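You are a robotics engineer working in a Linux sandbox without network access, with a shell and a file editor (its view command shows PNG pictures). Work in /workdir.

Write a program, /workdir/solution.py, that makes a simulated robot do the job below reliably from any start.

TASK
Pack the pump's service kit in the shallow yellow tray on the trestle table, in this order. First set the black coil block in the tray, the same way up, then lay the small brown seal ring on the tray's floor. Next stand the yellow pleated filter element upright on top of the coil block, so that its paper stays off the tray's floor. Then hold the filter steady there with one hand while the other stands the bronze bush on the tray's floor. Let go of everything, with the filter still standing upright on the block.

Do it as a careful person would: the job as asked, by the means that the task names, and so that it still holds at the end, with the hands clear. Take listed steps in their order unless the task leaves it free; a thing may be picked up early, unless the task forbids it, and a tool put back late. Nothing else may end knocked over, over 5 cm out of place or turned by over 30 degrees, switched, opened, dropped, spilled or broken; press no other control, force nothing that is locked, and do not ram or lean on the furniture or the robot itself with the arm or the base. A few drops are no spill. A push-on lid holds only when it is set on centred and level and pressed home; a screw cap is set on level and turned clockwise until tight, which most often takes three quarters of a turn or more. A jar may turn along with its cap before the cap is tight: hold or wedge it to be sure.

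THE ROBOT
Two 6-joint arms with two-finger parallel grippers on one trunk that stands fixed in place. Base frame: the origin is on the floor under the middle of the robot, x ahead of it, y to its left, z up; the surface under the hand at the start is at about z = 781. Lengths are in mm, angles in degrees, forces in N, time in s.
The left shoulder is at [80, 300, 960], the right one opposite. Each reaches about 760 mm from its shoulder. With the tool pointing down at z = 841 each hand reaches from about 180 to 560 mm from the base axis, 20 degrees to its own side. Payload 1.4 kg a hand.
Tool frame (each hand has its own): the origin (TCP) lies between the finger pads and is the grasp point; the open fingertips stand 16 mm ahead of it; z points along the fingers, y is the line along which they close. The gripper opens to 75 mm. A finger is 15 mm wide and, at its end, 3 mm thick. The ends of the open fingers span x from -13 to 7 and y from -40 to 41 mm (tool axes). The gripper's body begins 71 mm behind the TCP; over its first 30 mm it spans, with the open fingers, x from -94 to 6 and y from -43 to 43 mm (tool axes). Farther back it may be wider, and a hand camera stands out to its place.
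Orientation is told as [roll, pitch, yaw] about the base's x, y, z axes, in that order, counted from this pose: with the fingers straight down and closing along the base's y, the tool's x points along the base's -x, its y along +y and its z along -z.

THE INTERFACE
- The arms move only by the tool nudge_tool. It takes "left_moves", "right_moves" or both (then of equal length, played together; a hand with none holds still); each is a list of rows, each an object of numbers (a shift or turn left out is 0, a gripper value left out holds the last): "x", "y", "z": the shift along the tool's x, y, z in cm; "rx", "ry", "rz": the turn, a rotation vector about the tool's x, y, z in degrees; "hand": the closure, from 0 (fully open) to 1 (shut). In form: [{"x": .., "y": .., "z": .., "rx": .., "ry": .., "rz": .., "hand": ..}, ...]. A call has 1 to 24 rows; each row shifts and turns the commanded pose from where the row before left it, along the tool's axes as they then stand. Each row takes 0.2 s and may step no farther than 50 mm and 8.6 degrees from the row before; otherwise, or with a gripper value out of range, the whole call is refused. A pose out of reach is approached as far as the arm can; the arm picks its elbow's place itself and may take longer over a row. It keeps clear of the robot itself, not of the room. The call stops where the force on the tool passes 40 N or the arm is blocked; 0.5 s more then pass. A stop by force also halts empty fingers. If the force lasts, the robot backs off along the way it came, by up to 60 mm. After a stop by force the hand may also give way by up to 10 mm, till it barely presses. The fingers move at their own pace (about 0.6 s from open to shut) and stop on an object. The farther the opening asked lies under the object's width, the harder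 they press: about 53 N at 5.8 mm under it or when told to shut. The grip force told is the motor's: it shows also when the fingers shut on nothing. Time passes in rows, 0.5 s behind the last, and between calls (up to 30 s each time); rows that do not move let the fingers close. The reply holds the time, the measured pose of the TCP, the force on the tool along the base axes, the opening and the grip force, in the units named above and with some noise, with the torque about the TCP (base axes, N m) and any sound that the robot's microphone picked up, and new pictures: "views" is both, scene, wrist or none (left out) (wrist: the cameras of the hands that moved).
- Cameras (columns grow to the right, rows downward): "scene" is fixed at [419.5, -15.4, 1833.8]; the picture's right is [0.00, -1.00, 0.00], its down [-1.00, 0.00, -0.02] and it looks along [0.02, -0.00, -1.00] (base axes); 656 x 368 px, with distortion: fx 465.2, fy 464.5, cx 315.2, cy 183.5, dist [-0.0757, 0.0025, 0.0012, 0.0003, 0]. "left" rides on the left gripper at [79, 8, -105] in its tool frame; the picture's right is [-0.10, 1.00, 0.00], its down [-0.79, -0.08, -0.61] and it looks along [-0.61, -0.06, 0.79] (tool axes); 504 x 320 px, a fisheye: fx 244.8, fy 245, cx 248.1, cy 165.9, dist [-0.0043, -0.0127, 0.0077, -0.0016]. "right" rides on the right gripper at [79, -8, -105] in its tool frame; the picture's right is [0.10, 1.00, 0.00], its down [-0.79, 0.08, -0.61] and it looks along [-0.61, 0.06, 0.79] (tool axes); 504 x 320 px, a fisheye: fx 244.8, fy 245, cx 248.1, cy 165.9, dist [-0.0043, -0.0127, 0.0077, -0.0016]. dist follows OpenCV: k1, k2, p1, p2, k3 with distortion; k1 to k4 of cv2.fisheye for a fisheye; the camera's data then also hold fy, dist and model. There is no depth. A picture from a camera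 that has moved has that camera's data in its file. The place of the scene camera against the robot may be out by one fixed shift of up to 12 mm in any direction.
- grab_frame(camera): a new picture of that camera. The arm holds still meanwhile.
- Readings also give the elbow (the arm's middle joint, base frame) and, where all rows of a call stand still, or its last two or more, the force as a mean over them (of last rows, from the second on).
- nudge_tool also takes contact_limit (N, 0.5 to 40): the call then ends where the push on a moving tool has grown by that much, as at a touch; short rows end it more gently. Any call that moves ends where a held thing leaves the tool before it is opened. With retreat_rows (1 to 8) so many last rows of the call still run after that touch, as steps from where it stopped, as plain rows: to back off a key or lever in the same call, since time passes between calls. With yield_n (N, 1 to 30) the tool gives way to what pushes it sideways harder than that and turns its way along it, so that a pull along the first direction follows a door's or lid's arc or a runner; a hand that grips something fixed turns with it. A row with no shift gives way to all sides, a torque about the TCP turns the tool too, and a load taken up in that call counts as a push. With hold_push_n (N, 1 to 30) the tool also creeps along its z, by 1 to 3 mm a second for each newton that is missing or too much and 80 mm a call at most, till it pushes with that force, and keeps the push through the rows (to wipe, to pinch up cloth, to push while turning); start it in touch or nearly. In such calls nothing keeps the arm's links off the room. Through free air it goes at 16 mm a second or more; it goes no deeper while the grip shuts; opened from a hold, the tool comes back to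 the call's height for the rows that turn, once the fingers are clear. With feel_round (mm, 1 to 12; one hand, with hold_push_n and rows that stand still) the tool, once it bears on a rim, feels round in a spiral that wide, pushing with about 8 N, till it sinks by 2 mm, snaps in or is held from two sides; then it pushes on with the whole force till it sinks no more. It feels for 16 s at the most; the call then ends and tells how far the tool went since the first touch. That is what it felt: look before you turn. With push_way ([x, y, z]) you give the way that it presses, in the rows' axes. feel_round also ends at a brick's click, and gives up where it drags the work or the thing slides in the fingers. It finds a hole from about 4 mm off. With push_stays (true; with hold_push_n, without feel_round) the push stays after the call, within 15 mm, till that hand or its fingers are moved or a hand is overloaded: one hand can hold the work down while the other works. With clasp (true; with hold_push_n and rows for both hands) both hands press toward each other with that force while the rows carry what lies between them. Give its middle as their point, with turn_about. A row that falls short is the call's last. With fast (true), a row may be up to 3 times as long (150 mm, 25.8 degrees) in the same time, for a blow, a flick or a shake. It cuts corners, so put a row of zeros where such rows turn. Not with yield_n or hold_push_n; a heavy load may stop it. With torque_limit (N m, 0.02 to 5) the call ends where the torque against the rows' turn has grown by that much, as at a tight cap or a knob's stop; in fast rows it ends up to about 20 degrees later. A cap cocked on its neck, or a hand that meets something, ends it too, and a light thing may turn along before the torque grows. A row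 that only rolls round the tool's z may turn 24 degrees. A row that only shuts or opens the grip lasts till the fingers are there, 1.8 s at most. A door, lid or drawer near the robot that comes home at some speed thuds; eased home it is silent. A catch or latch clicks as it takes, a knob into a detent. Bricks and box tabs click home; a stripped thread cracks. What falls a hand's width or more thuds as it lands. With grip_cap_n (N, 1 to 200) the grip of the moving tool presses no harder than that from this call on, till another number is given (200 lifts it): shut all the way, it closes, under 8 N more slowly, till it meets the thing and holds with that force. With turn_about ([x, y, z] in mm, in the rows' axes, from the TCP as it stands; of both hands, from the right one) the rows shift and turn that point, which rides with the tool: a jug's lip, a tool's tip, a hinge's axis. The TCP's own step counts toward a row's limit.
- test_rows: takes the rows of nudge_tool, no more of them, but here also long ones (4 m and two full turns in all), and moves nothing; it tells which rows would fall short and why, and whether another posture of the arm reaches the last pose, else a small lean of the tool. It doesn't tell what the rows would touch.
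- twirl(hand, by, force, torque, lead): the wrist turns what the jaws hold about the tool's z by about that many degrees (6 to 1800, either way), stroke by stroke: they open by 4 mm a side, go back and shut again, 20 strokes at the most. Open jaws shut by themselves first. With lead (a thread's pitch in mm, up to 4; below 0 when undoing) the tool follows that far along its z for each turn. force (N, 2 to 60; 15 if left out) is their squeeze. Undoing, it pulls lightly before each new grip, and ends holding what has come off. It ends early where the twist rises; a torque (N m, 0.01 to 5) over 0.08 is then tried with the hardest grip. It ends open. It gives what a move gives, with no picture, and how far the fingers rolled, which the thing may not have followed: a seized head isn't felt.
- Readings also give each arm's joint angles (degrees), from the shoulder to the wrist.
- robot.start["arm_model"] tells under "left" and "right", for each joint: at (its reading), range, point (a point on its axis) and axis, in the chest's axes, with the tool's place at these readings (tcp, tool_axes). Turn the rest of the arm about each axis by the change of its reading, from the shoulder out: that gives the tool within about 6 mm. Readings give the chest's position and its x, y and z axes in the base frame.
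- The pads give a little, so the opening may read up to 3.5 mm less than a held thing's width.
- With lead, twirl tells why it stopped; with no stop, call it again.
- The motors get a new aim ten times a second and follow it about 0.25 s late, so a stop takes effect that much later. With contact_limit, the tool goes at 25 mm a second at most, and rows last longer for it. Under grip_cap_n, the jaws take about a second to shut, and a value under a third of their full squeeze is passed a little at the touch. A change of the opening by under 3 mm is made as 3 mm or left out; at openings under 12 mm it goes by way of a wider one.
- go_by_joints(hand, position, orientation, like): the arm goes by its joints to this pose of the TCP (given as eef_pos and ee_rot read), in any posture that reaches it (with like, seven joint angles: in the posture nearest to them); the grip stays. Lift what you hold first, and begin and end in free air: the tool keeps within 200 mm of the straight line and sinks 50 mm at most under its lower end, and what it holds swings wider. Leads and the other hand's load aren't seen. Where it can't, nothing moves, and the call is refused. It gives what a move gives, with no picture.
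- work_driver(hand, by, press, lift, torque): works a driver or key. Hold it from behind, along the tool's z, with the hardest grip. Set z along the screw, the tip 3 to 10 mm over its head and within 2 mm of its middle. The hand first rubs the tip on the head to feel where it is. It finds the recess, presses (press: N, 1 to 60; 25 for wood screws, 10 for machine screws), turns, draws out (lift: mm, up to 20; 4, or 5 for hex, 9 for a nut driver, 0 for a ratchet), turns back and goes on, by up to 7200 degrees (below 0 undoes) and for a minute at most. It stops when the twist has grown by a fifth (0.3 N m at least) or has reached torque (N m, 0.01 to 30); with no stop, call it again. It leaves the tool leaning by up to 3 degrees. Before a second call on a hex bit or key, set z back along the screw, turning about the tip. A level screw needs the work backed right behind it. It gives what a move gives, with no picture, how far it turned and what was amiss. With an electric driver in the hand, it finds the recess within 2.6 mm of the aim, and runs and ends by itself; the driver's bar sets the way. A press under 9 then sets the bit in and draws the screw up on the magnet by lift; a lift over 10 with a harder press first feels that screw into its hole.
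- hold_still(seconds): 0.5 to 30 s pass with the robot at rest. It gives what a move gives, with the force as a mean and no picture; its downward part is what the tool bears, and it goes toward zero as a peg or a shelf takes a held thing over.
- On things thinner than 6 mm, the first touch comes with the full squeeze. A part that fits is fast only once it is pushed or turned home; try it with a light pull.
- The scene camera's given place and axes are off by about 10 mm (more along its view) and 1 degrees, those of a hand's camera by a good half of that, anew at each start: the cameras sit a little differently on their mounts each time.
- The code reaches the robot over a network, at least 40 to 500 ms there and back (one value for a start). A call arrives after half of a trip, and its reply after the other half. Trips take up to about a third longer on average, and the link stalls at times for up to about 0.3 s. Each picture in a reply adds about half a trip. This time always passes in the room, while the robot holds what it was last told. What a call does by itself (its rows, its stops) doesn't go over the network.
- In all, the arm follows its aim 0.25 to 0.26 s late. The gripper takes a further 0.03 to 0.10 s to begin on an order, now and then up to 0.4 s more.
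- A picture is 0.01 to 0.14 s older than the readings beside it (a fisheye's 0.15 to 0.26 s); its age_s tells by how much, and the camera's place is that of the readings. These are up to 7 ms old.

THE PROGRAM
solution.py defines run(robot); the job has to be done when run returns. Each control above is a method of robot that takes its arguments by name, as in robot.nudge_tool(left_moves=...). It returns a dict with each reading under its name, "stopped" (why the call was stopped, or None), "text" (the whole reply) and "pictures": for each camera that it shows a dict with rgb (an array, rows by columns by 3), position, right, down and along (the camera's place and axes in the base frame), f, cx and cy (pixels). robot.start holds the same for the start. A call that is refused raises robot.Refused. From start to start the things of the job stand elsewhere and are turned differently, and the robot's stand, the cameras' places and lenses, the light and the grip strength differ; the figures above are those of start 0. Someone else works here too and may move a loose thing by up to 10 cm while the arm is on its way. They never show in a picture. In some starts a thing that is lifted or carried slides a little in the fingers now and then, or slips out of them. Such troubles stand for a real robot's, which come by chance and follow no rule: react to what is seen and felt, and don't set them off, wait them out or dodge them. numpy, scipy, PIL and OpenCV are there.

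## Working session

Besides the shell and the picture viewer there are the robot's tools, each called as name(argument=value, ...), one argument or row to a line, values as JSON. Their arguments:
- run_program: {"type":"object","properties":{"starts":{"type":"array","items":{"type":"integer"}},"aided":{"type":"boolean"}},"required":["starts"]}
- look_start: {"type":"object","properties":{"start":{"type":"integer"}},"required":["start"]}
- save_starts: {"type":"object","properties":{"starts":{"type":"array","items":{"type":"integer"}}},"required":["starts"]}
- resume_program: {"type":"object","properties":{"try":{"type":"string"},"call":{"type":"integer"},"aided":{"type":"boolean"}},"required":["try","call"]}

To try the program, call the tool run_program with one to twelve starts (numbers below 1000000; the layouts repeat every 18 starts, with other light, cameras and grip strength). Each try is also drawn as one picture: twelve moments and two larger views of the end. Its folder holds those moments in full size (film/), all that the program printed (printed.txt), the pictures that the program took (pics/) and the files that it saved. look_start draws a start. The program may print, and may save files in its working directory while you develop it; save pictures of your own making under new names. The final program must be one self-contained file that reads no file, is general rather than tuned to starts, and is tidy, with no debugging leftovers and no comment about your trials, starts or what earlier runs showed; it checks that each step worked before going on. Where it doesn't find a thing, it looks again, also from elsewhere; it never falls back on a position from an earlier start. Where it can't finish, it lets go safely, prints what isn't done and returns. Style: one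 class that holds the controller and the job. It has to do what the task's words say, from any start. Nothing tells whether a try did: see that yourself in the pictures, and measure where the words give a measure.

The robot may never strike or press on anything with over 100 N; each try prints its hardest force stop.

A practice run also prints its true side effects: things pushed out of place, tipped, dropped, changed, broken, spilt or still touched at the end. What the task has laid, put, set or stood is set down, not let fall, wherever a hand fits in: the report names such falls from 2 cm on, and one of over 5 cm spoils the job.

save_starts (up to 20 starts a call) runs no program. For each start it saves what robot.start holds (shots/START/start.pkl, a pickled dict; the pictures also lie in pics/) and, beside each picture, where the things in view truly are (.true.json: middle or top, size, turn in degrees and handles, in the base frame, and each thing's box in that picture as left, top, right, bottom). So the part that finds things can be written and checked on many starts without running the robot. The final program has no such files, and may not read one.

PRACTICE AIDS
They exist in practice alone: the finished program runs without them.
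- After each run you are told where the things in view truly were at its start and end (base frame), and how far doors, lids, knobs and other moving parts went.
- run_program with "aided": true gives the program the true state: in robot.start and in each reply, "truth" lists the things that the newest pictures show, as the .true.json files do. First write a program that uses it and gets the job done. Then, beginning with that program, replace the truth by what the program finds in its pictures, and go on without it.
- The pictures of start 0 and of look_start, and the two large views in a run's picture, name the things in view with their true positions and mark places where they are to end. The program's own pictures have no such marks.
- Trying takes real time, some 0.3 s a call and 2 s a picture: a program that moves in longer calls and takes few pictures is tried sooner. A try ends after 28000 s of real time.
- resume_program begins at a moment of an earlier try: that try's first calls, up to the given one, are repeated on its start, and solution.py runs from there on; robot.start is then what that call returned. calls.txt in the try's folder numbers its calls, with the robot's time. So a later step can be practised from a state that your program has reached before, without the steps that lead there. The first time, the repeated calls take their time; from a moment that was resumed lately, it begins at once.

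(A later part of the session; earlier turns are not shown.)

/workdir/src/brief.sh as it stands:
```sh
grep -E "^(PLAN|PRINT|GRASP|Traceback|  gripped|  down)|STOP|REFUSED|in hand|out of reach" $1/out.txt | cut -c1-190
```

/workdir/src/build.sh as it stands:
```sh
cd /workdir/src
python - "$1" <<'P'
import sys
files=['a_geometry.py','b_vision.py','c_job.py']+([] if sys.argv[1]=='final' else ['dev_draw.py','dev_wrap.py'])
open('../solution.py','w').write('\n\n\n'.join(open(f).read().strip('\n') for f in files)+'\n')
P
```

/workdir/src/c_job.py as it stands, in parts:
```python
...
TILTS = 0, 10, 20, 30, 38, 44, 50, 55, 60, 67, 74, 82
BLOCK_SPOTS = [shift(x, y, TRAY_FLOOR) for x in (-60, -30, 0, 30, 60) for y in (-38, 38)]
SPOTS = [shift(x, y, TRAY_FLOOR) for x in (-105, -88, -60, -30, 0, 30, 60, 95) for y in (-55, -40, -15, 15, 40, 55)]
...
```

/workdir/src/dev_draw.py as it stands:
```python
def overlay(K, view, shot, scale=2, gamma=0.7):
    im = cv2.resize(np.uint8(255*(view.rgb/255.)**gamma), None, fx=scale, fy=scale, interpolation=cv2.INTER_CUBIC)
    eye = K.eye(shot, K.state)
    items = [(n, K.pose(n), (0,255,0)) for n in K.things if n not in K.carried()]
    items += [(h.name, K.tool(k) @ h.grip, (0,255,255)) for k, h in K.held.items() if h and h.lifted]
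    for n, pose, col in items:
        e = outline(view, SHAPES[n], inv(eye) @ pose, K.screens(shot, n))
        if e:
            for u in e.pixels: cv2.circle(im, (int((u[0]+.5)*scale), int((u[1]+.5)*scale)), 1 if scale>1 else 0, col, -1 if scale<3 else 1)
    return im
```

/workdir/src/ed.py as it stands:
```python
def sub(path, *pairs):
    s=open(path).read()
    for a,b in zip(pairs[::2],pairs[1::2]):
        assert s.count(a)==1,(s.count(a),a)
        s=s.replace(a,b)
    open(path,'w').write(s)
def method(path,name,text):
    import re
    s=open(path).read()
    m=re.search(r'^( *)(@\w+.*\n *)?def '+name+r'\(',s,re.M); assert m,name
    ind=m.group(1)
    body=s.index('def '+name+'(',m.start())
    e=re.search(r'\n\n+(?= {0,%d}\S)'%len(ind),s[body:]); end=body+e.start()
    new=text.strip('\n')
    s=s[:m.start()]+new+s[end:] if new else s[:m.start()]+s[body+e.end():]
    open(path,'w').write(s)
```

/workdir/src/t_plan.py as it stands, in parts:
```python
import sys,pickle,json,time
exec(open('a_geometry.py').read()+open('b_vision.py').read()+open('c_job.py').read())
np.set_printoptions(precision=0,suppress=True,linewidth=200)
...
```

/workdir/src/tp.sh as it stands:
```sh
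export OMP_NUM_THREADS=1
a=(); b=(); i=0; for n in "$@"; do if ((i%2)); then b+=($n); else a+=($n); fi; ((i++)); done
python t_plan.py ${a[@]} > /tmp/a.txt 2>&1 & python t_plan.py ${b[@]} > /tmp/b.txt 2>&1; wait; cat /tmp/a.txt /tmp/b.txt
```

```bash
cd /workdir/src; export OMP_NUM_THREADS=1; PYTHONPATH=$PYTHONPATH:. python - <<'E'
from ed import *
sub('c_job.py',"for x in (-60, -30, 0, 30, 60) for y in (-38, 38)]","for x in (-60, 0, 60) for y in (-38, 38)]")
sub('dev_wrap.py',"            s.n+=1\n","            s.n+=1\n            if s.n>560: raise ValueError('dev cap on calls')\n")
E
time bash tp.sh 0 2 3 5 6 8 9 10 11 12 16 17
```

```text
0 R:coil r499 h36 t30 > r553 h1 [  5. -38.] | L:seal r421 h0 t10 > r483 h0 RELAY | R:seal r528 h0 t20 > r440 h0 [-105.  -40.] | R:filt r645 h0 t50 > r549 h0 [  0. -38.] | R:filt r548 h29 t38L:bush r577 h0 t55 > r684 h0 [-87.  38.] |  > r548 h29 [ -1. -38.] | The kit is packed.
[24s] 3 L:coil r419 h-17 t38 > r565 h45 [-57.  34.] | L:seal r549 h0 t30 > r438 h0 RELAY | R:seal r526 h0 t20 > r457 h-90 [ -0. -40.] | L:filt r559 h0 t38 > r561 h0 [-60.  38.] | R:filt r429 h14 t50L:bush r697 h0 t55 > r680 h-15 [90. 14.] |  > r429 h14 [-61.  39.] | The kit is packed.
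[51s] 6 R:coil r496 h-34 t20 > r348 h-4 [-57. -38.] | L:seal r360 h0 t30 > r556 h-30 [-30.  40.] | L:filt r716 h14 t67 > r617 h0 [-60. -39.] | R:filt r345 h15 t38L:bush r528 h0 t44 > r628 h-15 [61. 13.] |  > r345 h15 [-61. -38.] | The kit is packed.
[61s] 9 L:coil r507 h-15 t38 > r561 h50 [-58.  34.] | R:seal r563 h0 t30 > r546 h45 [95. 55.] | L:filt r701 h0 t67 > r558 h0 [-60.  38.] | R:bush r571 h-45 t38L:filt r557 h-29 t55 > r522 h0 [ 96. -40.] |  > r557 h-29 [-61.  38.] | The kit is packed.
[57s] 11 R:coil r560 h31 t30 > r480 h-19 [-56. -36.] | R:seal r586 h0 t44 > r627 h-30 [88. 15.] | L:filt r593 h0 t55 > r638 h0 [-60. -39.] | R:filt r476 h59 t50L:bush r527 h0 t44 > r584 h-45 [-59.  40.] |  > r476 h59 [-60. -38.] | The kit is packed.
[44s] 16 R:coil r490 h-12 t10 > r282 h-24 [-58. -37.] | L:seal r418 h15 t10 > r461 h-30 [-60.  55.] | L:filt r461 h0 t38 > r544 h0 [-60. -39.] | R:filt r280 h29 t38L:bush r526 h0 t30 > r564 h-15 [60. 14.] |  > r280 h29 [-61. -38.] | The kit is packed.
[86s] 2 R:coil r444 h38 t10 > r419 h-1 [ 63. -38.] | L:seal r461 h45 t10 > r429 h0 RELAY | R:seal r443 h0 t10 > r396 h75 [30. 40.] | R:filt r576 h0 t38 > r417 h0 [ 60. -38.] | R:filt r416 h29 t20L:bush r634 h0 t44 > r611 h0 [-59.  13.] |  > r416 h29 [ 60. -38.] | The kit is packed.
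[64s] 5 R:coil r532 h32 t30 > r548 h-12 [ 65. -37.] | R:seal r620 h0 t38 > r421 h-30 [-60. -40.] | R:filt r705 h0 t67 > r544 h-15 [ 60. -38.] | R:filt r543 h44 t44L:bush r429 h0 t30 > r556 h45 [-95.  40.] |  > r543 h44 [ 59. -38.] | The kit is packed.
[38s] 8 R:coil r513 h40 t20 > r495 h-11 [ 64. -37.] | L:seal r387 h0 t10 > r483 h0 RELAY | R:seal r528 h0 t20 > r463 h60 [-0. 55.] | R:filt r719 h-30 t82 > r488 h-30 [ 60. -38.] | R:filt r492 h29 t30L:bush r661 h0 t50 > r604 h-15 [-59.  14.] |  > r492 h29 [ 60. -38.] | The kit is packed.
[50s] 10 R:coil r536 h-51 t30 > r366 h-24 [-56. -36.] | L:seal r285 h-30 t20 > r493 h-45 [-60.  40.] | L:filt r653 h0 t50 > r556 h0 [-60. -39.] | R:filt r362 h0 t38L:bush r579 h0 t38 > r597 h-30 [61. 14.] |  > r362 h0 [-60. -38.] | The kit is packed.
[89s] 12 R:coil r529 h-31 t20 > r532 h-34 [ 63. -36.] | L:seal r460 h0 t10 > r401 h0 RELAY | R:seal r527 h0 t20 > r530 h45 [-0. 40.] | L:filt r683 h0 t60 > r470 h-30 RELAY | R:filt r552 h0 t30 > r529 h0 [ 60. -38.] | R:filt r529 h44 t44L:bush r567 h0 t30 > r575 h15 [-87.  15.] |  > r529 h44 [ 60. -38.] | The kit is packed.
[58s] 17 R:coil r473 h85 t20 > r513 h-6 [ 64. -38.] | L:seal r342 h0 t10 > r401 h0 RELAY | R:seal r527 h0 t20 > r498 h60 [30. 55.] | R:filt r618 h0 t44 > r510 h0 [ 60. -38.] | R:filt r509 h44 t50L:bush r647 h0 t44 > r634 h-15 [-59.  14.] |  > r509 h44 [ 60. -38.] | The kit is packed.
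[39s] real	5m38.787s
user	10m50.603s
sys	0m5.105s
```

```bash
cd /workdir/src; bash build.sh; python -c "import ast;ast.parse(open('../solution.py').read())"
```

```text
(no output)
```

run_program(
  starts=[18,19,21,23,24,26,27,28,29,30,32,34],
  aided=true,
)

```text
start 18: the program ran to its end; ended at 561 s after 238 calls; force stops 0; side effects: none; picture: runs/007_start18/film.png
truly, at the start (base frame, mm): coil block middle [465.0, -8.0, 813.0], turned 72.0 degrees; kit tray middle [608.0, -253.0, 803.0], turned 2.0 degrees; small shaft seal middle [479.0, 237.0, 786.0], turned -46.0 degrees; filter element middle [634.0, -5.0, 841.0], turned -74.0 degrees; large bronze bush middle [617.0, 118.0, 798.0], turned -155.0 degrees; gear pump middle [492.0, -479.0, 837.0], turned -80.0 degrees; yellow rag middle [553.0, -667.0, 792.0], its own corners [[471.0, -615.0, 784.0], [470.0, -627.0, 789.0], [457.0, -637.0, 791.0], [475.0, -613.0, 801.0]], 28% lying open
truly, at the end (base frame, mm): coil block middle [548.0, -216.0, 817.0], turned 2.0 degrees; kit tray middle [608.0, -253.0, 803.0], turned 2.0 degrees; small shaft seal middle [547.0, -296.0, 790.0], turned -178.0 degrees; filter element middle [557.0, -217.0, 910.0], turned -95.0 degrees; large bronze bush middle [641.0, -292.0, 802.0], turned 176.0 degrees; gear pump middle [492.0, -479.0, 837.0], turned -80.0 degrees; yellow rag middle [553.0, -667.0, 792.0], its own corners [[471.0, -615.0, 784.0], [470.0, -627.0, 789.0], [457.0, -637.0, 791.0], [475.0, -613.0, 801.0]], 28% lying open; hardener pail middle [500.0, 760.0, 924.0], turned -60.0 degrees; pail lid middle [500.0, 760.0, 1075.0], turned -60.0 degrees
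The kit is packed.

start 19: the program ran to its end; ended at 403 s after 168 calls; force stops 0; side effects: none; picture: runs/007_start19/film.png
truly, at the start (base frame, mm): coil block middle [491.0, 28.0, 813.0], turned -24.0 degrees; kit tray middle [554.0, -190.0, 803.0], turned 14.0 degrees; small shaft seal middle [357.0, 92.0, 786.0], turned -143.0 degrees; filter element middle [629.0, 12.0, 841.0], turned -17.0 degrees; large bronze bush middle [629.0, 204.0, 798.0], turned 118.0 degrees; gear pump middle [492.0, -429.0, 837.0], turned -80.0 degrees; yellow rag middle [553.0, -617.0, 792.0], its own corners [[471.0, -565.0, 784.0], [470.0, -577.0, 789.0], [457.0, -587.0, 791.0], [475.0, -563.0, 801.0]], 28% lying open
truly, at the end (base frame, mm): coil block middle [622.0, -213.0, 817.0], turned 14.0 degrees; kit tray middle [554.0, -190.0, 803.0], turned 14.0 degrees; small shaft seal middle [509.0, -259.0, 790.0], turned 111.0 degrees; filter element middle [627.0, -211.0, 910.0], turned -38.0 degrees; large bronze bush middle [463.0, -174.0, 802.0], turned 69.0 degrees; gear pump middle [492.0, -429.0, 837.0], turned -80.0 degrees; yellow rag middle [553.0, -617.0, 792.0], its own corners [[471.0, -565.0, 784.0], [470.0, -577.0, 789.0], [457.0, -587.0, 791.0], [475.0, -563.0, 801.0]], 28% lying open; hardener pail middle [500.0, 810.0, 924.0], turned -60.0 degrees
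The kit is packed.

start 21: the program ran to its end; ended at 650 s after 197 calls; force stops 0; side effects: large bronze bush was let fall 3 cm into its place; picture: runs/007_start21/film.png
truly, at the start (base frame, mm): coil block middle [424.0, 92.0, 813.0], turned -47.0 degrees; kit tray middle [504.0, -148.0, 803.0], turned 179.0 degrees; small shaft seal middle [615.0, 296.0, 786.0], turned 94.0 degrees; filter element middle [577.0, 87.0, 841.0], turned 165.0 degrees; large bronze bush middle [762.0, 222.0, 798.0], turned 13.0 degrees; gear pump middle [542.0, -379.0, 837.0], turned -80.0 degrees; yellow rag middle [603.0, -567.0, 792.0], its own corners [[521.0, -515.0, 784.0], [520.0, -527.0, 789.0], [507.0, -537.0, 791.0], [525.0, -513.0, 801.0]], 28% lying open
truly, at the end (base frame, mm): coil block middle [450.0, -112.0, 817.0], turned 0.0 degrees; kit tray middle [504.0, -148.0, 803.0], turned 179.0 degrees; small shaft seal middle [504.0, -187.0, 790.0], turned -57.0 degrees; filter element middle [458.0, -121.0, 910.0], turned 142.0 degrees; large bronze bush middle [776.0, 231.0, 798.0], turned 4.0 degrees; gear pump middle [542.0, -379.0, 837.0], turned -80.0 degrees; yellow rag middle [603.0, -567.0, 792.0], its own corners [[521.0, -515.0, 784.0], [520.0, -527.0, 789.0], [507.0, -537.0, 791.0], [525.0, -513.0, 801.0]], 28% lying open
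Trying again: the bush has left the fingers.
Trying again: no hand can take the bush to its place.
Trying again: no hand can take the bush to its place.
Trying again: no hand can take the bush to its place.
Trying again: no hand can take the bush to its place.
Trying again: no hand can take the bush to its place.
Trying again: no hand can take the bush to its place.
Trying again: no hand can take the bush to its place.
Trying again: no hand can take the bush to its place.
Trying again: no hand can take the bush to its place.
Trying again: no hand can take the bush to its place.
Trying again: no hand can take the bush to its place.
Trying again: no hand can take the bush to its place.
Trying again: no hand can take the bush to its place.
Not done: the bush is not stood in the tray with the filter held.

start 23: the program ran to its end; ended at 639 s after 239 calls; force stops 0; side effects: none; picture: runs/007_start23/film.png
truly, at the start (base frame, mm): coil block middle [413.0, 99.0, 813.0], turned -99.0 degrees; kit tray middle [534.0, -151.0, 803.0], turned 179.0 degrees; small shaft seal middle [362.0, 250.0, 786.0], turned -86.0 degrees; filter element middle [583.0, 174.0, 841.0], turned 42.0 degrees; large bronze bush middle [493.0, 298.0, 798.0], turned -60.0 degrees; gear pump middle [442.0, -379.0, 837.0], turned -80.0 degrees; yellow rag middle [503.0, -567.0, 792.0], its own corners [[421.0, -515.0, 784.0], [420.0, -527.0, 789.0], [407.0, -537.0, 791.0], [425.0, -513.0, 801.0]], 28% lying open
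truly, at the end (base frame, mm): coil block middle [593.0, -190.0, 817.0], turned 179.0 degrees; kit tray middle [535.0, -151.0, 803.0], turned 179.0 degrees; small shaft seal middle [471.0, -191.0, 790.0], turned -163.0 degrees; filter element middle [596.0, -188.0, 910.0], turned -13.0 degrees; large bronze bush middle [480.0, -113.0, 802.0], turned -136.0 degrees; gear pump middle [442.0, -379.0, 837.0], turned -80.0 degrees; yellow rag middle [503.0, -567.0, 792.0], its own corners [[421.0, -515.0, 784.0], [420.0, -527.0, 789.0], [407.0, -537.0, 791.0], [425.0, -513.0, 801.0]], 28% lying open
Trying again: the filter element has left the fingers.
Trying again: the filter element has left the fingers.
Trying again: the bush has left the fingers.
The kit is packed.

start 24: the program ran to its end; ended at 424 s after 164 calls; force stops 0; side effects: none; picture: runs/007_start24/film.png
truly, at the start (base frame, mm): coil block middle [454.0, 3.0, 813.0], turned -177.0 degrees; kit tray middle [449.0, -171.0, 803.0], turned -171.0 degrees; small shaft seal middle [422.0, 249.0, 786.0], turned -11.0 degrees; filter element middle [723.0, 29.0, 841.0], turned -84.0 degrees; large bronze bush middle [565.0, 130.0, 798.0], turned 9.0 degrees; gear pump middle [492.0, -429.0, 837.0], turned -80.0 degrees; yellow rag middle [553.0, -617.0, 792.0], its own corners [[471.0, -565.0, 784.0], [470.0, -577.0, 789.0], [457.0, -587.0, 791.0], [475.0, -563.0, 801.0]], 28% lying open
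truly, at the end (base frame, mm): coil block middle [396.0, -218.0, 817.0], turned -171.0 degrees; kit tray middle [449.0, -171.0, 803.0], turned -171.0 degrees; small shaft seal middle [382.0, -127.0, 790.0], turned -85.0 degrees; filter element middle [398.0, -223.0, 910.0], turned -149.0 degrees; large bronze bush middle [507.0, -153.0, 802.0], turned -48.0 degrees; gear pump middle [492.0, -429.0, 837.0], turned -80.0 degrees; yellow rag middle [553.0, -617.0, 792.0], its own corners [[471.0, -565.0, 784.0], [470.0, -577.0, 789.0], [457.0, -587.0, 791.0], [475.0, -563.0, 801.0]], 28% lying open; hardener pail middle [500.0, 810.0, 924.0], turned -60.0 degrees
The kit is packed.

start 26: the program ran to its end; ended at 627 s after 231 calls; force stops 0; side effects: none; picture: runs/007_start26/film.png
truly, at the start (base frame, mm): coil block middle [456.0, 29.0, 813.0], turned -100.0 degrees; kit tray middle [493.0, -198.0, 803.0], turned -5.0 degrees; small shaft seal middle [438.0, 205.0, 786.0], turned 178.0 degrees; filter element middle [753.0, -90.0, 841.0], turned -102.0 degrees; large bronze bush middle [717.0, 191.0, 798.0], turned 100.0 degrees; gear pump middle [542.0, -479.0, 837.0], turned -80.0 degrees; yellow rag middle [603.0, -667.0, 792.0], its own corners [[521.0, -615.0, 784.0], [520.0, -627.0, 789.0], [507.0, -637.0, 791.0], [525.0, -613.0, 801.0]], 28% lying open
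truly, at the end (base frame, mm): coil block middle [552.0, -237.0, 817.0], turned 175.0 degrees; kit tray middle [493.0, -198.0, 803.0], turned -5.0 degrees; small shaft seal middle [495.0, -158.0, 790.0], turned -161.0 degrees; filter element middle [555.0, -236.0, 910.0], turned -113.0 degrees; large bronze bush middle [438.0, -178.0, 802.0], turned 117.0 degrees; gear pump middle [542.0, -479.0, 837.0], turned -80.0 degrees; yellow rag middle [603.0, -667.0, 792.0], its own corners [[521.0, -615.0, 784.0], [520.0, -627.0, 789.0], [507.0, -637.0, 791.0], [525.0, -613.0, 801.0]], 28% lying open; hardener pail middle [550.0, 760.0, 924.0], turned -60.0 degrees; pail lid middle [550.0, 760.0, 1075.0], turned -60.0 degrees
Trying again: the bush has left the fingers.
The kit is packed.

start 27: the program ran to its end; ended at 606 s after 237 calls; force stops 0; side effects: none; picture: runs/007_start27/film.png
truly, at the start (base frame, mm): coil block middle [539.0, 132.0, 813.0], turned 145.0 degrees; kit tray middle [481.0, -163.0, 803.0], turned 1.0 degrees; small shaft seal middle [372.0, 176.0, 786.0], turned 82.0 degrees; filter element middle [702.0, 16.0, 841.0], turned 49.0 degrees; large bronze bush middle [559.0, -17.0, 798.0], turned -107.0 degrees; gear pump middle [492.0, -429.0, 837.0], turned -80.0 degrees; yellow rag middle [553.0, -617.0, 792.0], its own corners [[471.0, -565.0, 784.0], [470.0, -577.0, 789.0], [457.0, -587.0, 791.0], [475.0, -563.0, 801.0]], 28% lying open
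truly, at the end (base frame, mm): coil block middle [427.0, -130.0, 817.0], turned -179.0 degrees; kit tray middle [481.0, -163.0, 803.0], turned 1.0 degrees; small shaft seal middle [478.0, -204.0, 790.0], turned -52.0 degrees; filter element middle [430.0, -134.0, 910.0], turned 24.0 degrees; large bronze bush middle [576.0, -177.0, 802.0], turned -109.0 degrees; gear pump middle [492.0, -429.0, 837.0], turned -80.0 degrees; yellow rag middle [553.0, -617.0, 792.0], its own corners [[471.0, -565.0, 784.0], [470.0, -577.0, 789.0], [457.0, -587.0, 791.0], [475.0, -563.0, 801.0]], 28% lying open; hardener pail middle [500.0, 810.0, 924.0], turned -60.0 degrees
The kit is packed.

start 28: the program ran to its end; ended at 459 s after 172 calls; force stops 0; side effects: none; picture: runs/007_start28/film.png
truly, at the start (base frame, mm): coil block middle [435.0, 84.0, 813.0], turned 174.0 degrees; kit tray middle [450.0, -110.0, 803.0], turned 0.0 degrees; small shaft seal middle [293.0, 129.0, 786.0], turned -22.0 degrees; filter element middle [666.0, 55.0, 841.0], turned 63.0 degrees; large bronze bush middle [640.0, 238.0, 798.0], turned 60.0 degrees; gear pump middle [442.0, -379.0, 837.0], turned -80.0 degrees; yellow rag middle [503.0, -567.0, 792.0], its own corners [[421.0, -515.0, 784.0], [420.0, -527.0, 789.0], [407.0, -537.0, 791.0], [425.0, -513.0, 801.0]], 28% lying open
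truly, at the end (base frame, mm): coil block middle [393.0, -151.0, 817.0], turned -180.0 degrees; kit tray middle [450.0, -110.0, 803.0], turned 0.0 degrees; small shaft seal middle [391.0, -72.0, 790.0], turned -48.0 degrees; filter element middle [392.0, -153.0, 910.0], turned 32.0 degrees; large bronze bush middle [511.0, -94.0, 802.0], turned -5.0 degrees; gear pump middle [442.0, -379.0, 837.0], turned -80.0 degrees; yellow rag middle [503.0, -567.0, 792.0], its own corners [[421.0, -515.0, 784.0], [420.0, -527.0, 789.0], [407.0, -537.0, 791.0], [425.0, -513.0, 801.0]], 28% lying open
Trying again: the coil block has moved.
The kit is packed.

start 29: the program ran to its end; ended at 430 s after 159 calls; force stops 0; side effects: none; picture: runs/007_start29/film.png
truly, at the start (base frame, mm): coil block middle [456.0, 97.0, 813.0], turned 77.0 degrees; kit tray middle [573.0, -113.0, 803.0], turned 179.0 degrees; small shaft seal middle [355.0, 216.0, 786.0], turned -146.0 degrees; filter element middle [634.0, 150.0, 841.0], turned 136.0 degrees; large bronze bush middle [589.0, 250.0, 798.0], turned 162.0 degrees; gear pump middle [492.0, -379.0, 837.0], turned -80.0 degrees; yellow rag middle [553.0, -567.0, 792.0], its own corners [[471.0, -515.0, 784.0], [470.0, -527.0, 789.0], [457.0, -537.0, 791.0], [475.0, -513.0, 801.0]], 28% lying open
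truly, at the end (base frame, mm): coil block middle [633.0, -153.0, 817.0], turned -1.0 degrees; kit tray middle [573.0, -113.0, 803.0], turned 179.0 degrees; small shaft seal middle [512.0, -153.0, 790.0], turned 126.0 degrees; filter element middle [639.0, -151.0, 910.0], turned 99.0 degrees; large bronze bush middle [480.0, -72.0, 802.0], turned 169.0 degrees; gear pump middle [492.0, -379.0, 837.0], turned -80.0 degrees; yellow rag middle [553.0, -567.0, 792.0], its own corners [[471.0, -515.0, 784.0], [470.0, -527.0, 789.0], [457.0, -537.0, 791.0], [475.0, -513.0, 801.0]], 28% lying open
The kit is packed.

start 30: the program ran to its end; ended at 509 s after 212 calls; force stops 0; side effects: none; picture: runs/007_start30/film.png
truly, at the start (base frame, mm): coil block middle [375.0, 126.0, 813.0], turned -158.0 degrees; kit tray middle [545.0, -157.0, 803.0], turned -25.0 degrees; small shaft seal middle [508.0, 184.0, 786.0], turned 156.0 degrees; filter element middle [705.0, 75.0, 841.0], turned 166.0 degrees; large bronze bush middle [575.0, 54.0, 798.0], turned -78.0 degrees; gear pump middle [492.0, -429.0, 837.0], turned -80.0 degrees; yellow rag middle [553.0, -617.0, 792.0], its own corners [[471.0, -565.0, 784.0], [470.0, -577.0, 789.0], [457.0, -587.0, 791.0], [475.0, -563.0, 801.0]], 28% lying open
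truly, at the end (base frame, mm): coil block middle [586.0, -214.0, 817.0], turned 156.0 degrees; kit tray middle [545.0, -157.0, 803.0], turned -25.0 degrees; small shaft seal middle [562.0, -121.0, 790.0], turned 160.0 degrees; filter element middle [586.0, -217.0, 910.0], turned 94.0 degrees; large bronze bush middle [466.0, -106.0, 802.0], turned -61.0 degrees; gear pump middle [492.0, -429.0, 837.0], turned -80.0 degrees; yellow rag middle [553.0, -617.0, 792.0], its own corners [[471.0, -565.0, 784.0], [470.0, -577.0, 789.0], [457.0, -587.0, 791.0], [475.0, -563.0, 801.0]], 28% lying open; hardener pail middle [500.0, 810.0, 924.0], turned -60.0 degrees
The kit is packed.

start 32: the program ran to its end; ended at 517 s after 196 calls; force stops 0; side effects: none; picture: runs/007_start32/film.png
truly, at the start (base frame, mm): coil block middle [355.0, 72.0, 813.0], turned 159.0 degrees; kit tray middle [450.0, -164.0, 803.0], turned -178.0 degrees; small shaft seal middle [346.0, 235.0, 786.0], turned 47.0 degrees; filter element middle [657.0, 86.0, 841.0], turned 25.0 degrees; large bronze bush middle [614.0, -19.0, 798.0], turned -77.0 degrees; gear pump middle [492.0, -429.0, 837.0], turned -80.0 degrees; yellow rag middle [553.0, -617.0, 792.0], its own corners [[471.0, -565.0, 784.0], [470.0, -577.0, 789.0], [457.0, -587.0, 791.0], [475.0, -563.0, 801.0]], 28% lying open
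truly, at the end (base frame, mm): coil block middle [507.0, -125.0, 817.0], turned -177.0 degrees; kit tray middle [450.0, -164.0, 803.0], turned -178.0 degrees; small shaft seal middle [480.0, -200.0, 790.0], turned -94.0 degrees; filter element middle [507.0, -125.0, 910.0], turned 2.0 degrees; large bronze bush middle [392.0, -152.0, 802.0], turned -92.0 degrees; gear pump middle [492.0, -429.0, 837.0], turned -80.0 degrees; yellow rag middle [553.0, -617.0, 792.0], its own corners [[471.0, -565.0, 784.0], [470.0, -577.0, 789.0], [457.0, -587.0, 791.0], [475.0, -563.0, 801.0]], 28% lying open; hardener pail middle [500.0, 810.0, 924.0], turned -60.0 degrees; pail lid middle [500.0, 810.0, 1075.0], turned -60.0 degrees
The kit is packed.

start 34: the program ran to its end; ended at 473 s after 196 calls; force stops 0; side effects: none; picture: runs/007_start34/film.png
truly, at the start (base frame, mm): coil block middle [297.0, 130.0, 813.0], turned -131.0 degrees; kit tray middle [374.0, -142.0, 803.0], turned -179.0 degrees; small shaft seal middle [480.0, 290.0, 786.0], turned 147.0 degrees; filter element middle [506.0, 182.0, 841.0], turned -84.0 degrees; large bronze bush middle [577.0, 185.0, 798.0], turned 93.0 degrees; gear pump middle [442.0, -379.0, 837.0], turned -80.0 degrees; yellow rag middle [503.0, -567.0, 792.0], its own corners [[421.0, -515.0, 784.0], [420.0, -527.0, 789.0], [407.0, -537.0, 791.0], [425.0, -513.0, 801.0]], 28% lying open
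truly, at the end (base frame, mm): coil block middle [377.0, -178.0, 817.0], turned -179.0 degrees; kit tray middle [374.0, -142.0, 803.0], turned -179.0 degrees; small shaft seal middle [312.0, -84.0, 790.0], turned 47.0 degrees; filter element middle [374.0, -174.0, 910.0], turned -131.0 degrees; large bronze bush middle [469.0, -102.0, 802.0], turned 33.0 degrees; gear pump middle [442.0, -379.0, 837.0], turned -80.0 degrees; yellow rag middle [503.0, -567.0, 792.0], its own corners [[421.0, -515.0, 784.0], [420.0, -527.0, 789.0], [407.0, -537.0, 791.0], [425.0, -513.0, 801.0]], 28% lying open
Trying again: the filter element has left the fingers.
Trying again: the filter element has moved.
The kit is packed.
```

```bash
cd /workdir/src; bash brief.sh ../runs/007_start21 | head -60; grep -n "left the fingers" -B32 -A22 ../runs/007_start21/out.txt | cut -c1-200
```

```text
PLAN coil block left  (36.2s)
GRASP left coil block
  gripped at [423.8 -29.9 819.8 -16.1  38. ] TCP in part [ 1.  0. 39.]
      in hand: change [ 0.  -0.  -0.3] [-0.2 -0.1  0.1] err[ 1.4 -0.9 -1.4] yaw0.1 tilt 0.5
      in hand: change [-0.  -0.1 -0.2] [-0.1  0.1 -0. ] err[ 1.9 -0.3 -2.8] yaw0.6 TILT 1 tilt 0.6
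      in hand: change [-0.1  0.  -0.1] [ 0.   0.  -0.1] err[ 1.4 -2.2  0.9] yaw-0.2 tilt 0.1
  down at [572.2 -46.8 826.1  47.1  38.4] part [ 450.6 -117.8  786.5] in tray [ 58.  -32.9   5.7]
PLAN seal ring left relay (11.7s)
GRASP left seal ring
  gripped at [553.   -0.5 797.8   0.1  20.1] TCP in part [-2.7 -0.  17. ]
      in hand: change [0. 0. 0.] [-0.  0. -0.] err[0.1 1.4 0.5] TILT 1 tilt 0.8
      in hand: change [0. 0. 0.] [-0.  0. -0.] err[ 0.7 -0.9 -1. ] tilt 0.3
      in hand: change [0. 0. 0.] [-0.  0. -0.] err[-0.8 -2.2 -0.2] TILT 1 tilt 0.4
  down at [440.1 -31.2 798.    0.2  20.2] part [438.8  70.6 781. ] in tray [  68.6 -221.4   -0.2]
PLAN seal ring right  (1.9s)
GRASP right seal ring
  gripped at [528.4  44.4 799.1   0.1  20.5] TCP in part [-1.5 -0.  17.9]
      in hand: change [0. 0. 0.] [0. 0. 0.] err[-0.5 -1.8  1. ] TILT 1 tilt 0.6
      in hand: change [0. 0. 0.] [0. 0. 0.] err[ 0.1 -5.4  1.2] TILT 1 tilt 0.3
      in hand: change [0. 0. 0.] [0. 0. 0.] err[ 0.3 -5.4  0.2] TILT 1 tilt 0.1
  down at [457.3  14.  803.6 -89.6  20.5] part [ 504.1 -191.   785.7] in tray [ 0.9 40.   4.9]
PLAN filter element left  (0.4s)
GRASP left filter element
  gripped at [564.4 -22.6 861.9   0.3  38.4] TCP in part [ 3.1  0.  79.9]
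      in hand: change [0.4 0.2 0.4] [-0.1 -0.4  0. ] err[ 1.8 -2.   3. ] tilt 0.4
      in hand: change [ 2.7 -0.1  1.6] [ 0.  -3.3  0. ] err[-0.7 -2.2  2.3] TILT 1 tilt 3.1
      in hand: change [-3.4  0.3 -1.5] [ 0.3  2.9 -0. ] err[ 2.  -1.3  2.7] TILT 4 tilt 3.2
  down at [585.3 -46.9 931.4   0.4  40.3] part [ 459.8 -126.4  851.7] in tray [ 45.7 -24.7  70.8]
PLAN bush left  (13.9s)
GRASP right filter element
  gripped at [439.7  23.9 931.5  14.5  50.7] TCP in part [ 3.8 -0.  80.9]
GRASP left bush
  gripped at [699.7  -6.6 811.1  -0.1  54.8] TCP in part [-9.3  0.  30.2]
      in hand: change [ 0.4 -0.1  1.4] [-0.1 -1.3 -0. ] err[ 2.2 -3.6  2. ] tilt 1.4
    #173 t422 l 15 rows [761.9 219.5 937.5] F [-0.6 -0.4  0. ] op 0.0 11.9  STOP stopped in row 5 (left hand): the held thing left the tool; the commanded pose is now the measured one
PRINT Trying again: the bush has left the fingers.
PRINT Trying again: no hand can take the bush to its place.
PRINT Trying again: no hand can take the bush to its place.
PRINT Trying again: no hand can take the bush to its place.
PRINT Trying again: no hand can take the bush to its place.
PRINT Trying again: no hand can take the bush to its place.
PRINT Trying again: no hand can take the bush to its place.
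PRINT Trying again: no hand can take the bush to its place.
PRINT Trying again: no hand can take the bush to its place.
PRINT Trying again: no hand can take the bush to its place.
PRINT Trying again: no hand can take the bush to its place.
PRINT Trying again: no hand can take the bush to its place.
PRINT Trying again: no hand can take the bush to its place.
PRINT Trying again: no hand can take the bush to its place.
PRINT Not done: the bush is not stood in the tray with the filter held.
355-         miss [-1.7 -1.3 -2.8] [0.2 0.4 0.2]
356-    #159 t398 l 9 rows [692.9 227.4 864.6] F [0.8 0.  2.3] op 53.5 0.0  
357-         miss [-1.9  1.6  0.5] [-0.2 -0.2  0.1]
358-    #160 look left want ['bush']: bush 0.50  (1.3s)
359-        bush [761.4 219.4 780.5]  err[-0.6 -2.6 -0.3]
360-    #161 t402 l 7 rows [724.  224.1 839.9] F [-9.5  0.8  0.8] op 53.5 0.1  
361-         miss [ 0.8  0.4 -3.4] [ 0.  -0.2 -0.2]
362-    #162 look left want ['bush']: bush 0.61  (1.2s)
363-        bush [765.1 219.2 780.8] NEW err[ 3.1 -2.8  0. ]
364-    #163 t405 l 6 rows [754.5 219.6 818.2] F [-12.4   1.7   1.5] op 53.5 0.0  
365-         miss [-1.  -0.2 -5.2] [-0.1  0.5 -0.1]
366-    #164 t406 l 4 rows [758.4 219.3 825.3] F [ 6.6 -0.8 -0.8] op 53.5 0.0  
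367-         miss [ 3.  -0.6  1.7] [-0.1 -0.7 -0.1]
368-    #165 look left want ['bush']: bush 0.37  (1.3s)
369-        bush [764.3 218.7 780.9]  err[ 2.3 -3.3  0.1]
370-    #166 t409 l 4 rows [751.  220.3 813.3] F [13.8 -1.4 -2.9] op 53.5 0.0  
371-         miss [ -3.8   1.1 -10.5] [ 0.3  1.2 -0. ]
372-    #167 t410 l 4 rows [759.1 218.2 835.5] F [-3.9  0.5 -1.1] op 53.5 0.1  
373-         miss [ 4.6 -1.2 11.3] [ 0.1 -1.1  0. ]
374-    #168 t412 l 5 rows [754.3 219.1 822.3] F [10.7 -0.7 -1.6] op 53.5 0.2  
375-         miss [-0.3 -0.2 -1.7] [0.1 0.1 0.2]
376-    #169 t414 l 4 rows [753.6 219.5 821.5] F [ 3.8 -0.6 -0.6] op 34.9 35.3 {'grip_cap_n': 35} 
377-  gripped at [699.7  -6.6 811.1  -0.1  54.8] TCP in part [-9.3  0.  30.2]
378-    #170 t415 l 4 rows [756.9 219.6 826.2] F [-2.4  0.4 -0.9] op 34.9 34.9  
379-      TRUTH moved bush [765.0, 222.0, 803.0] -> [764.0, 222.0, 816.0] tilt 0
380-    #171 t418 l 9 rows [755.8 219.3 841.3] F [ 0.9 -0.1 -4.4] op 34.9 35.3  
381-         miss [ 1.8 -0.3 -6.5] [-0.1 -0.  -0.1]
382-      in hand: change [ 0.4 -0.1  1.4] [-0.1 -1.3 -0. ] err[ 2.2 -3.6  2. ] tilt 1.4
383-    #172 look left want []:   (0.2s)
384-SET DOWN left
385-      TRUTH moved bush [764.0, 222.0, 816.0] -> [776.0, 231.0, 798.0] tilt 0
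386-    #173 t422 l 15 rows [761.9 219.5 937.5] F [-0.6 -0.4  0. ] op 0.0 11.9  STOP stopped in row 5 (left hand): the held thing left the tool; the commanded pose is now the measured one
387:PRINT Trying again: the bush has left the fingers.
388-LET GO left
389-    #174 t423 l 3 rows [761.8 219.7 937.5] F [-4.5  0.7 -1.2] op 51.9 0.0  
390-    #175 t425 l 9 rows [698.5 227.4 964.5] F [ 8.6 -1.1  0.1] op 51.9 0.1  
391-         miss [-0.8  0.2 -2.3] [0.1 0.2 0. ]
392-    #176 look left want ['bush']:   (0.8s)
393-    #177 t428 l 4 rows [698.1 227.2 980.2] F [-0.5 -0.1 -2.8] op 51.9 0.0  
394-         miss [-0.4 -0.3 -4.9] [ 0.   0.1 -0. ]
395-    #178 t433 l 24 rows [328.7 414.7 980.3] F [4.4 0.5 1.8] op 51.9 0.0  
396-         miss [ 0.8 -0.3  5.4] [-0.1 -0.6 -0.4]
397-LET GO right
398-    #179 t434 r 3 rows [ 462.2 -121.2  926.2] F [ 0.2 -0.4 -0.1] op 74.7 0.1  
399-    #180 t437 r 9 rows [ 421.5 -154.5  973.3] F [3.7 2.  0.8] op 74.7 0.0  
400-         miss [ 1.8 -0.   3.3] [ 0.5 -0.4 -0.1]
401-    #181 look right want ['filt']: tray 0.87, filt 0.68, coil 0.64  (1.3s)
402-        filter element [ 458.9 -124.1  850.6]  err[ 0.9 -3.1  0.9]
403-    #182 t440 r 5 rows [ 419.7 -154.4 1013.8] F [-0.3  0.7 -2.5] op 74.7 0.1  
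404-         miss [-2.   0.4  0.5] [-0.  -0.4  0.1]
405-    #183 t444 r 16 rows [ 329.1 -402.6 1015.9] F [-2.8  2.2 -2.9] op 74.7 0.1  
406-         miss [-0.3  0.5  0.7] [-0.5  0.   0.2]
407-    #184 t446 r 6 rows [ 331.  -404.9  973. ] F [ 0.2 -0.7  2. ] op 74.7 0.0  
408-         miss [ 2.2 -1.7  1.6] [-0.1 -0.1 -0.3]
409-    #185 look scene want ['tray', 'coil', 'seal', 'filt', 'bush']: tray 0.92, filt 0.85, coil 0.60, seal 0.57, bush 0.69  (3.4s)
```

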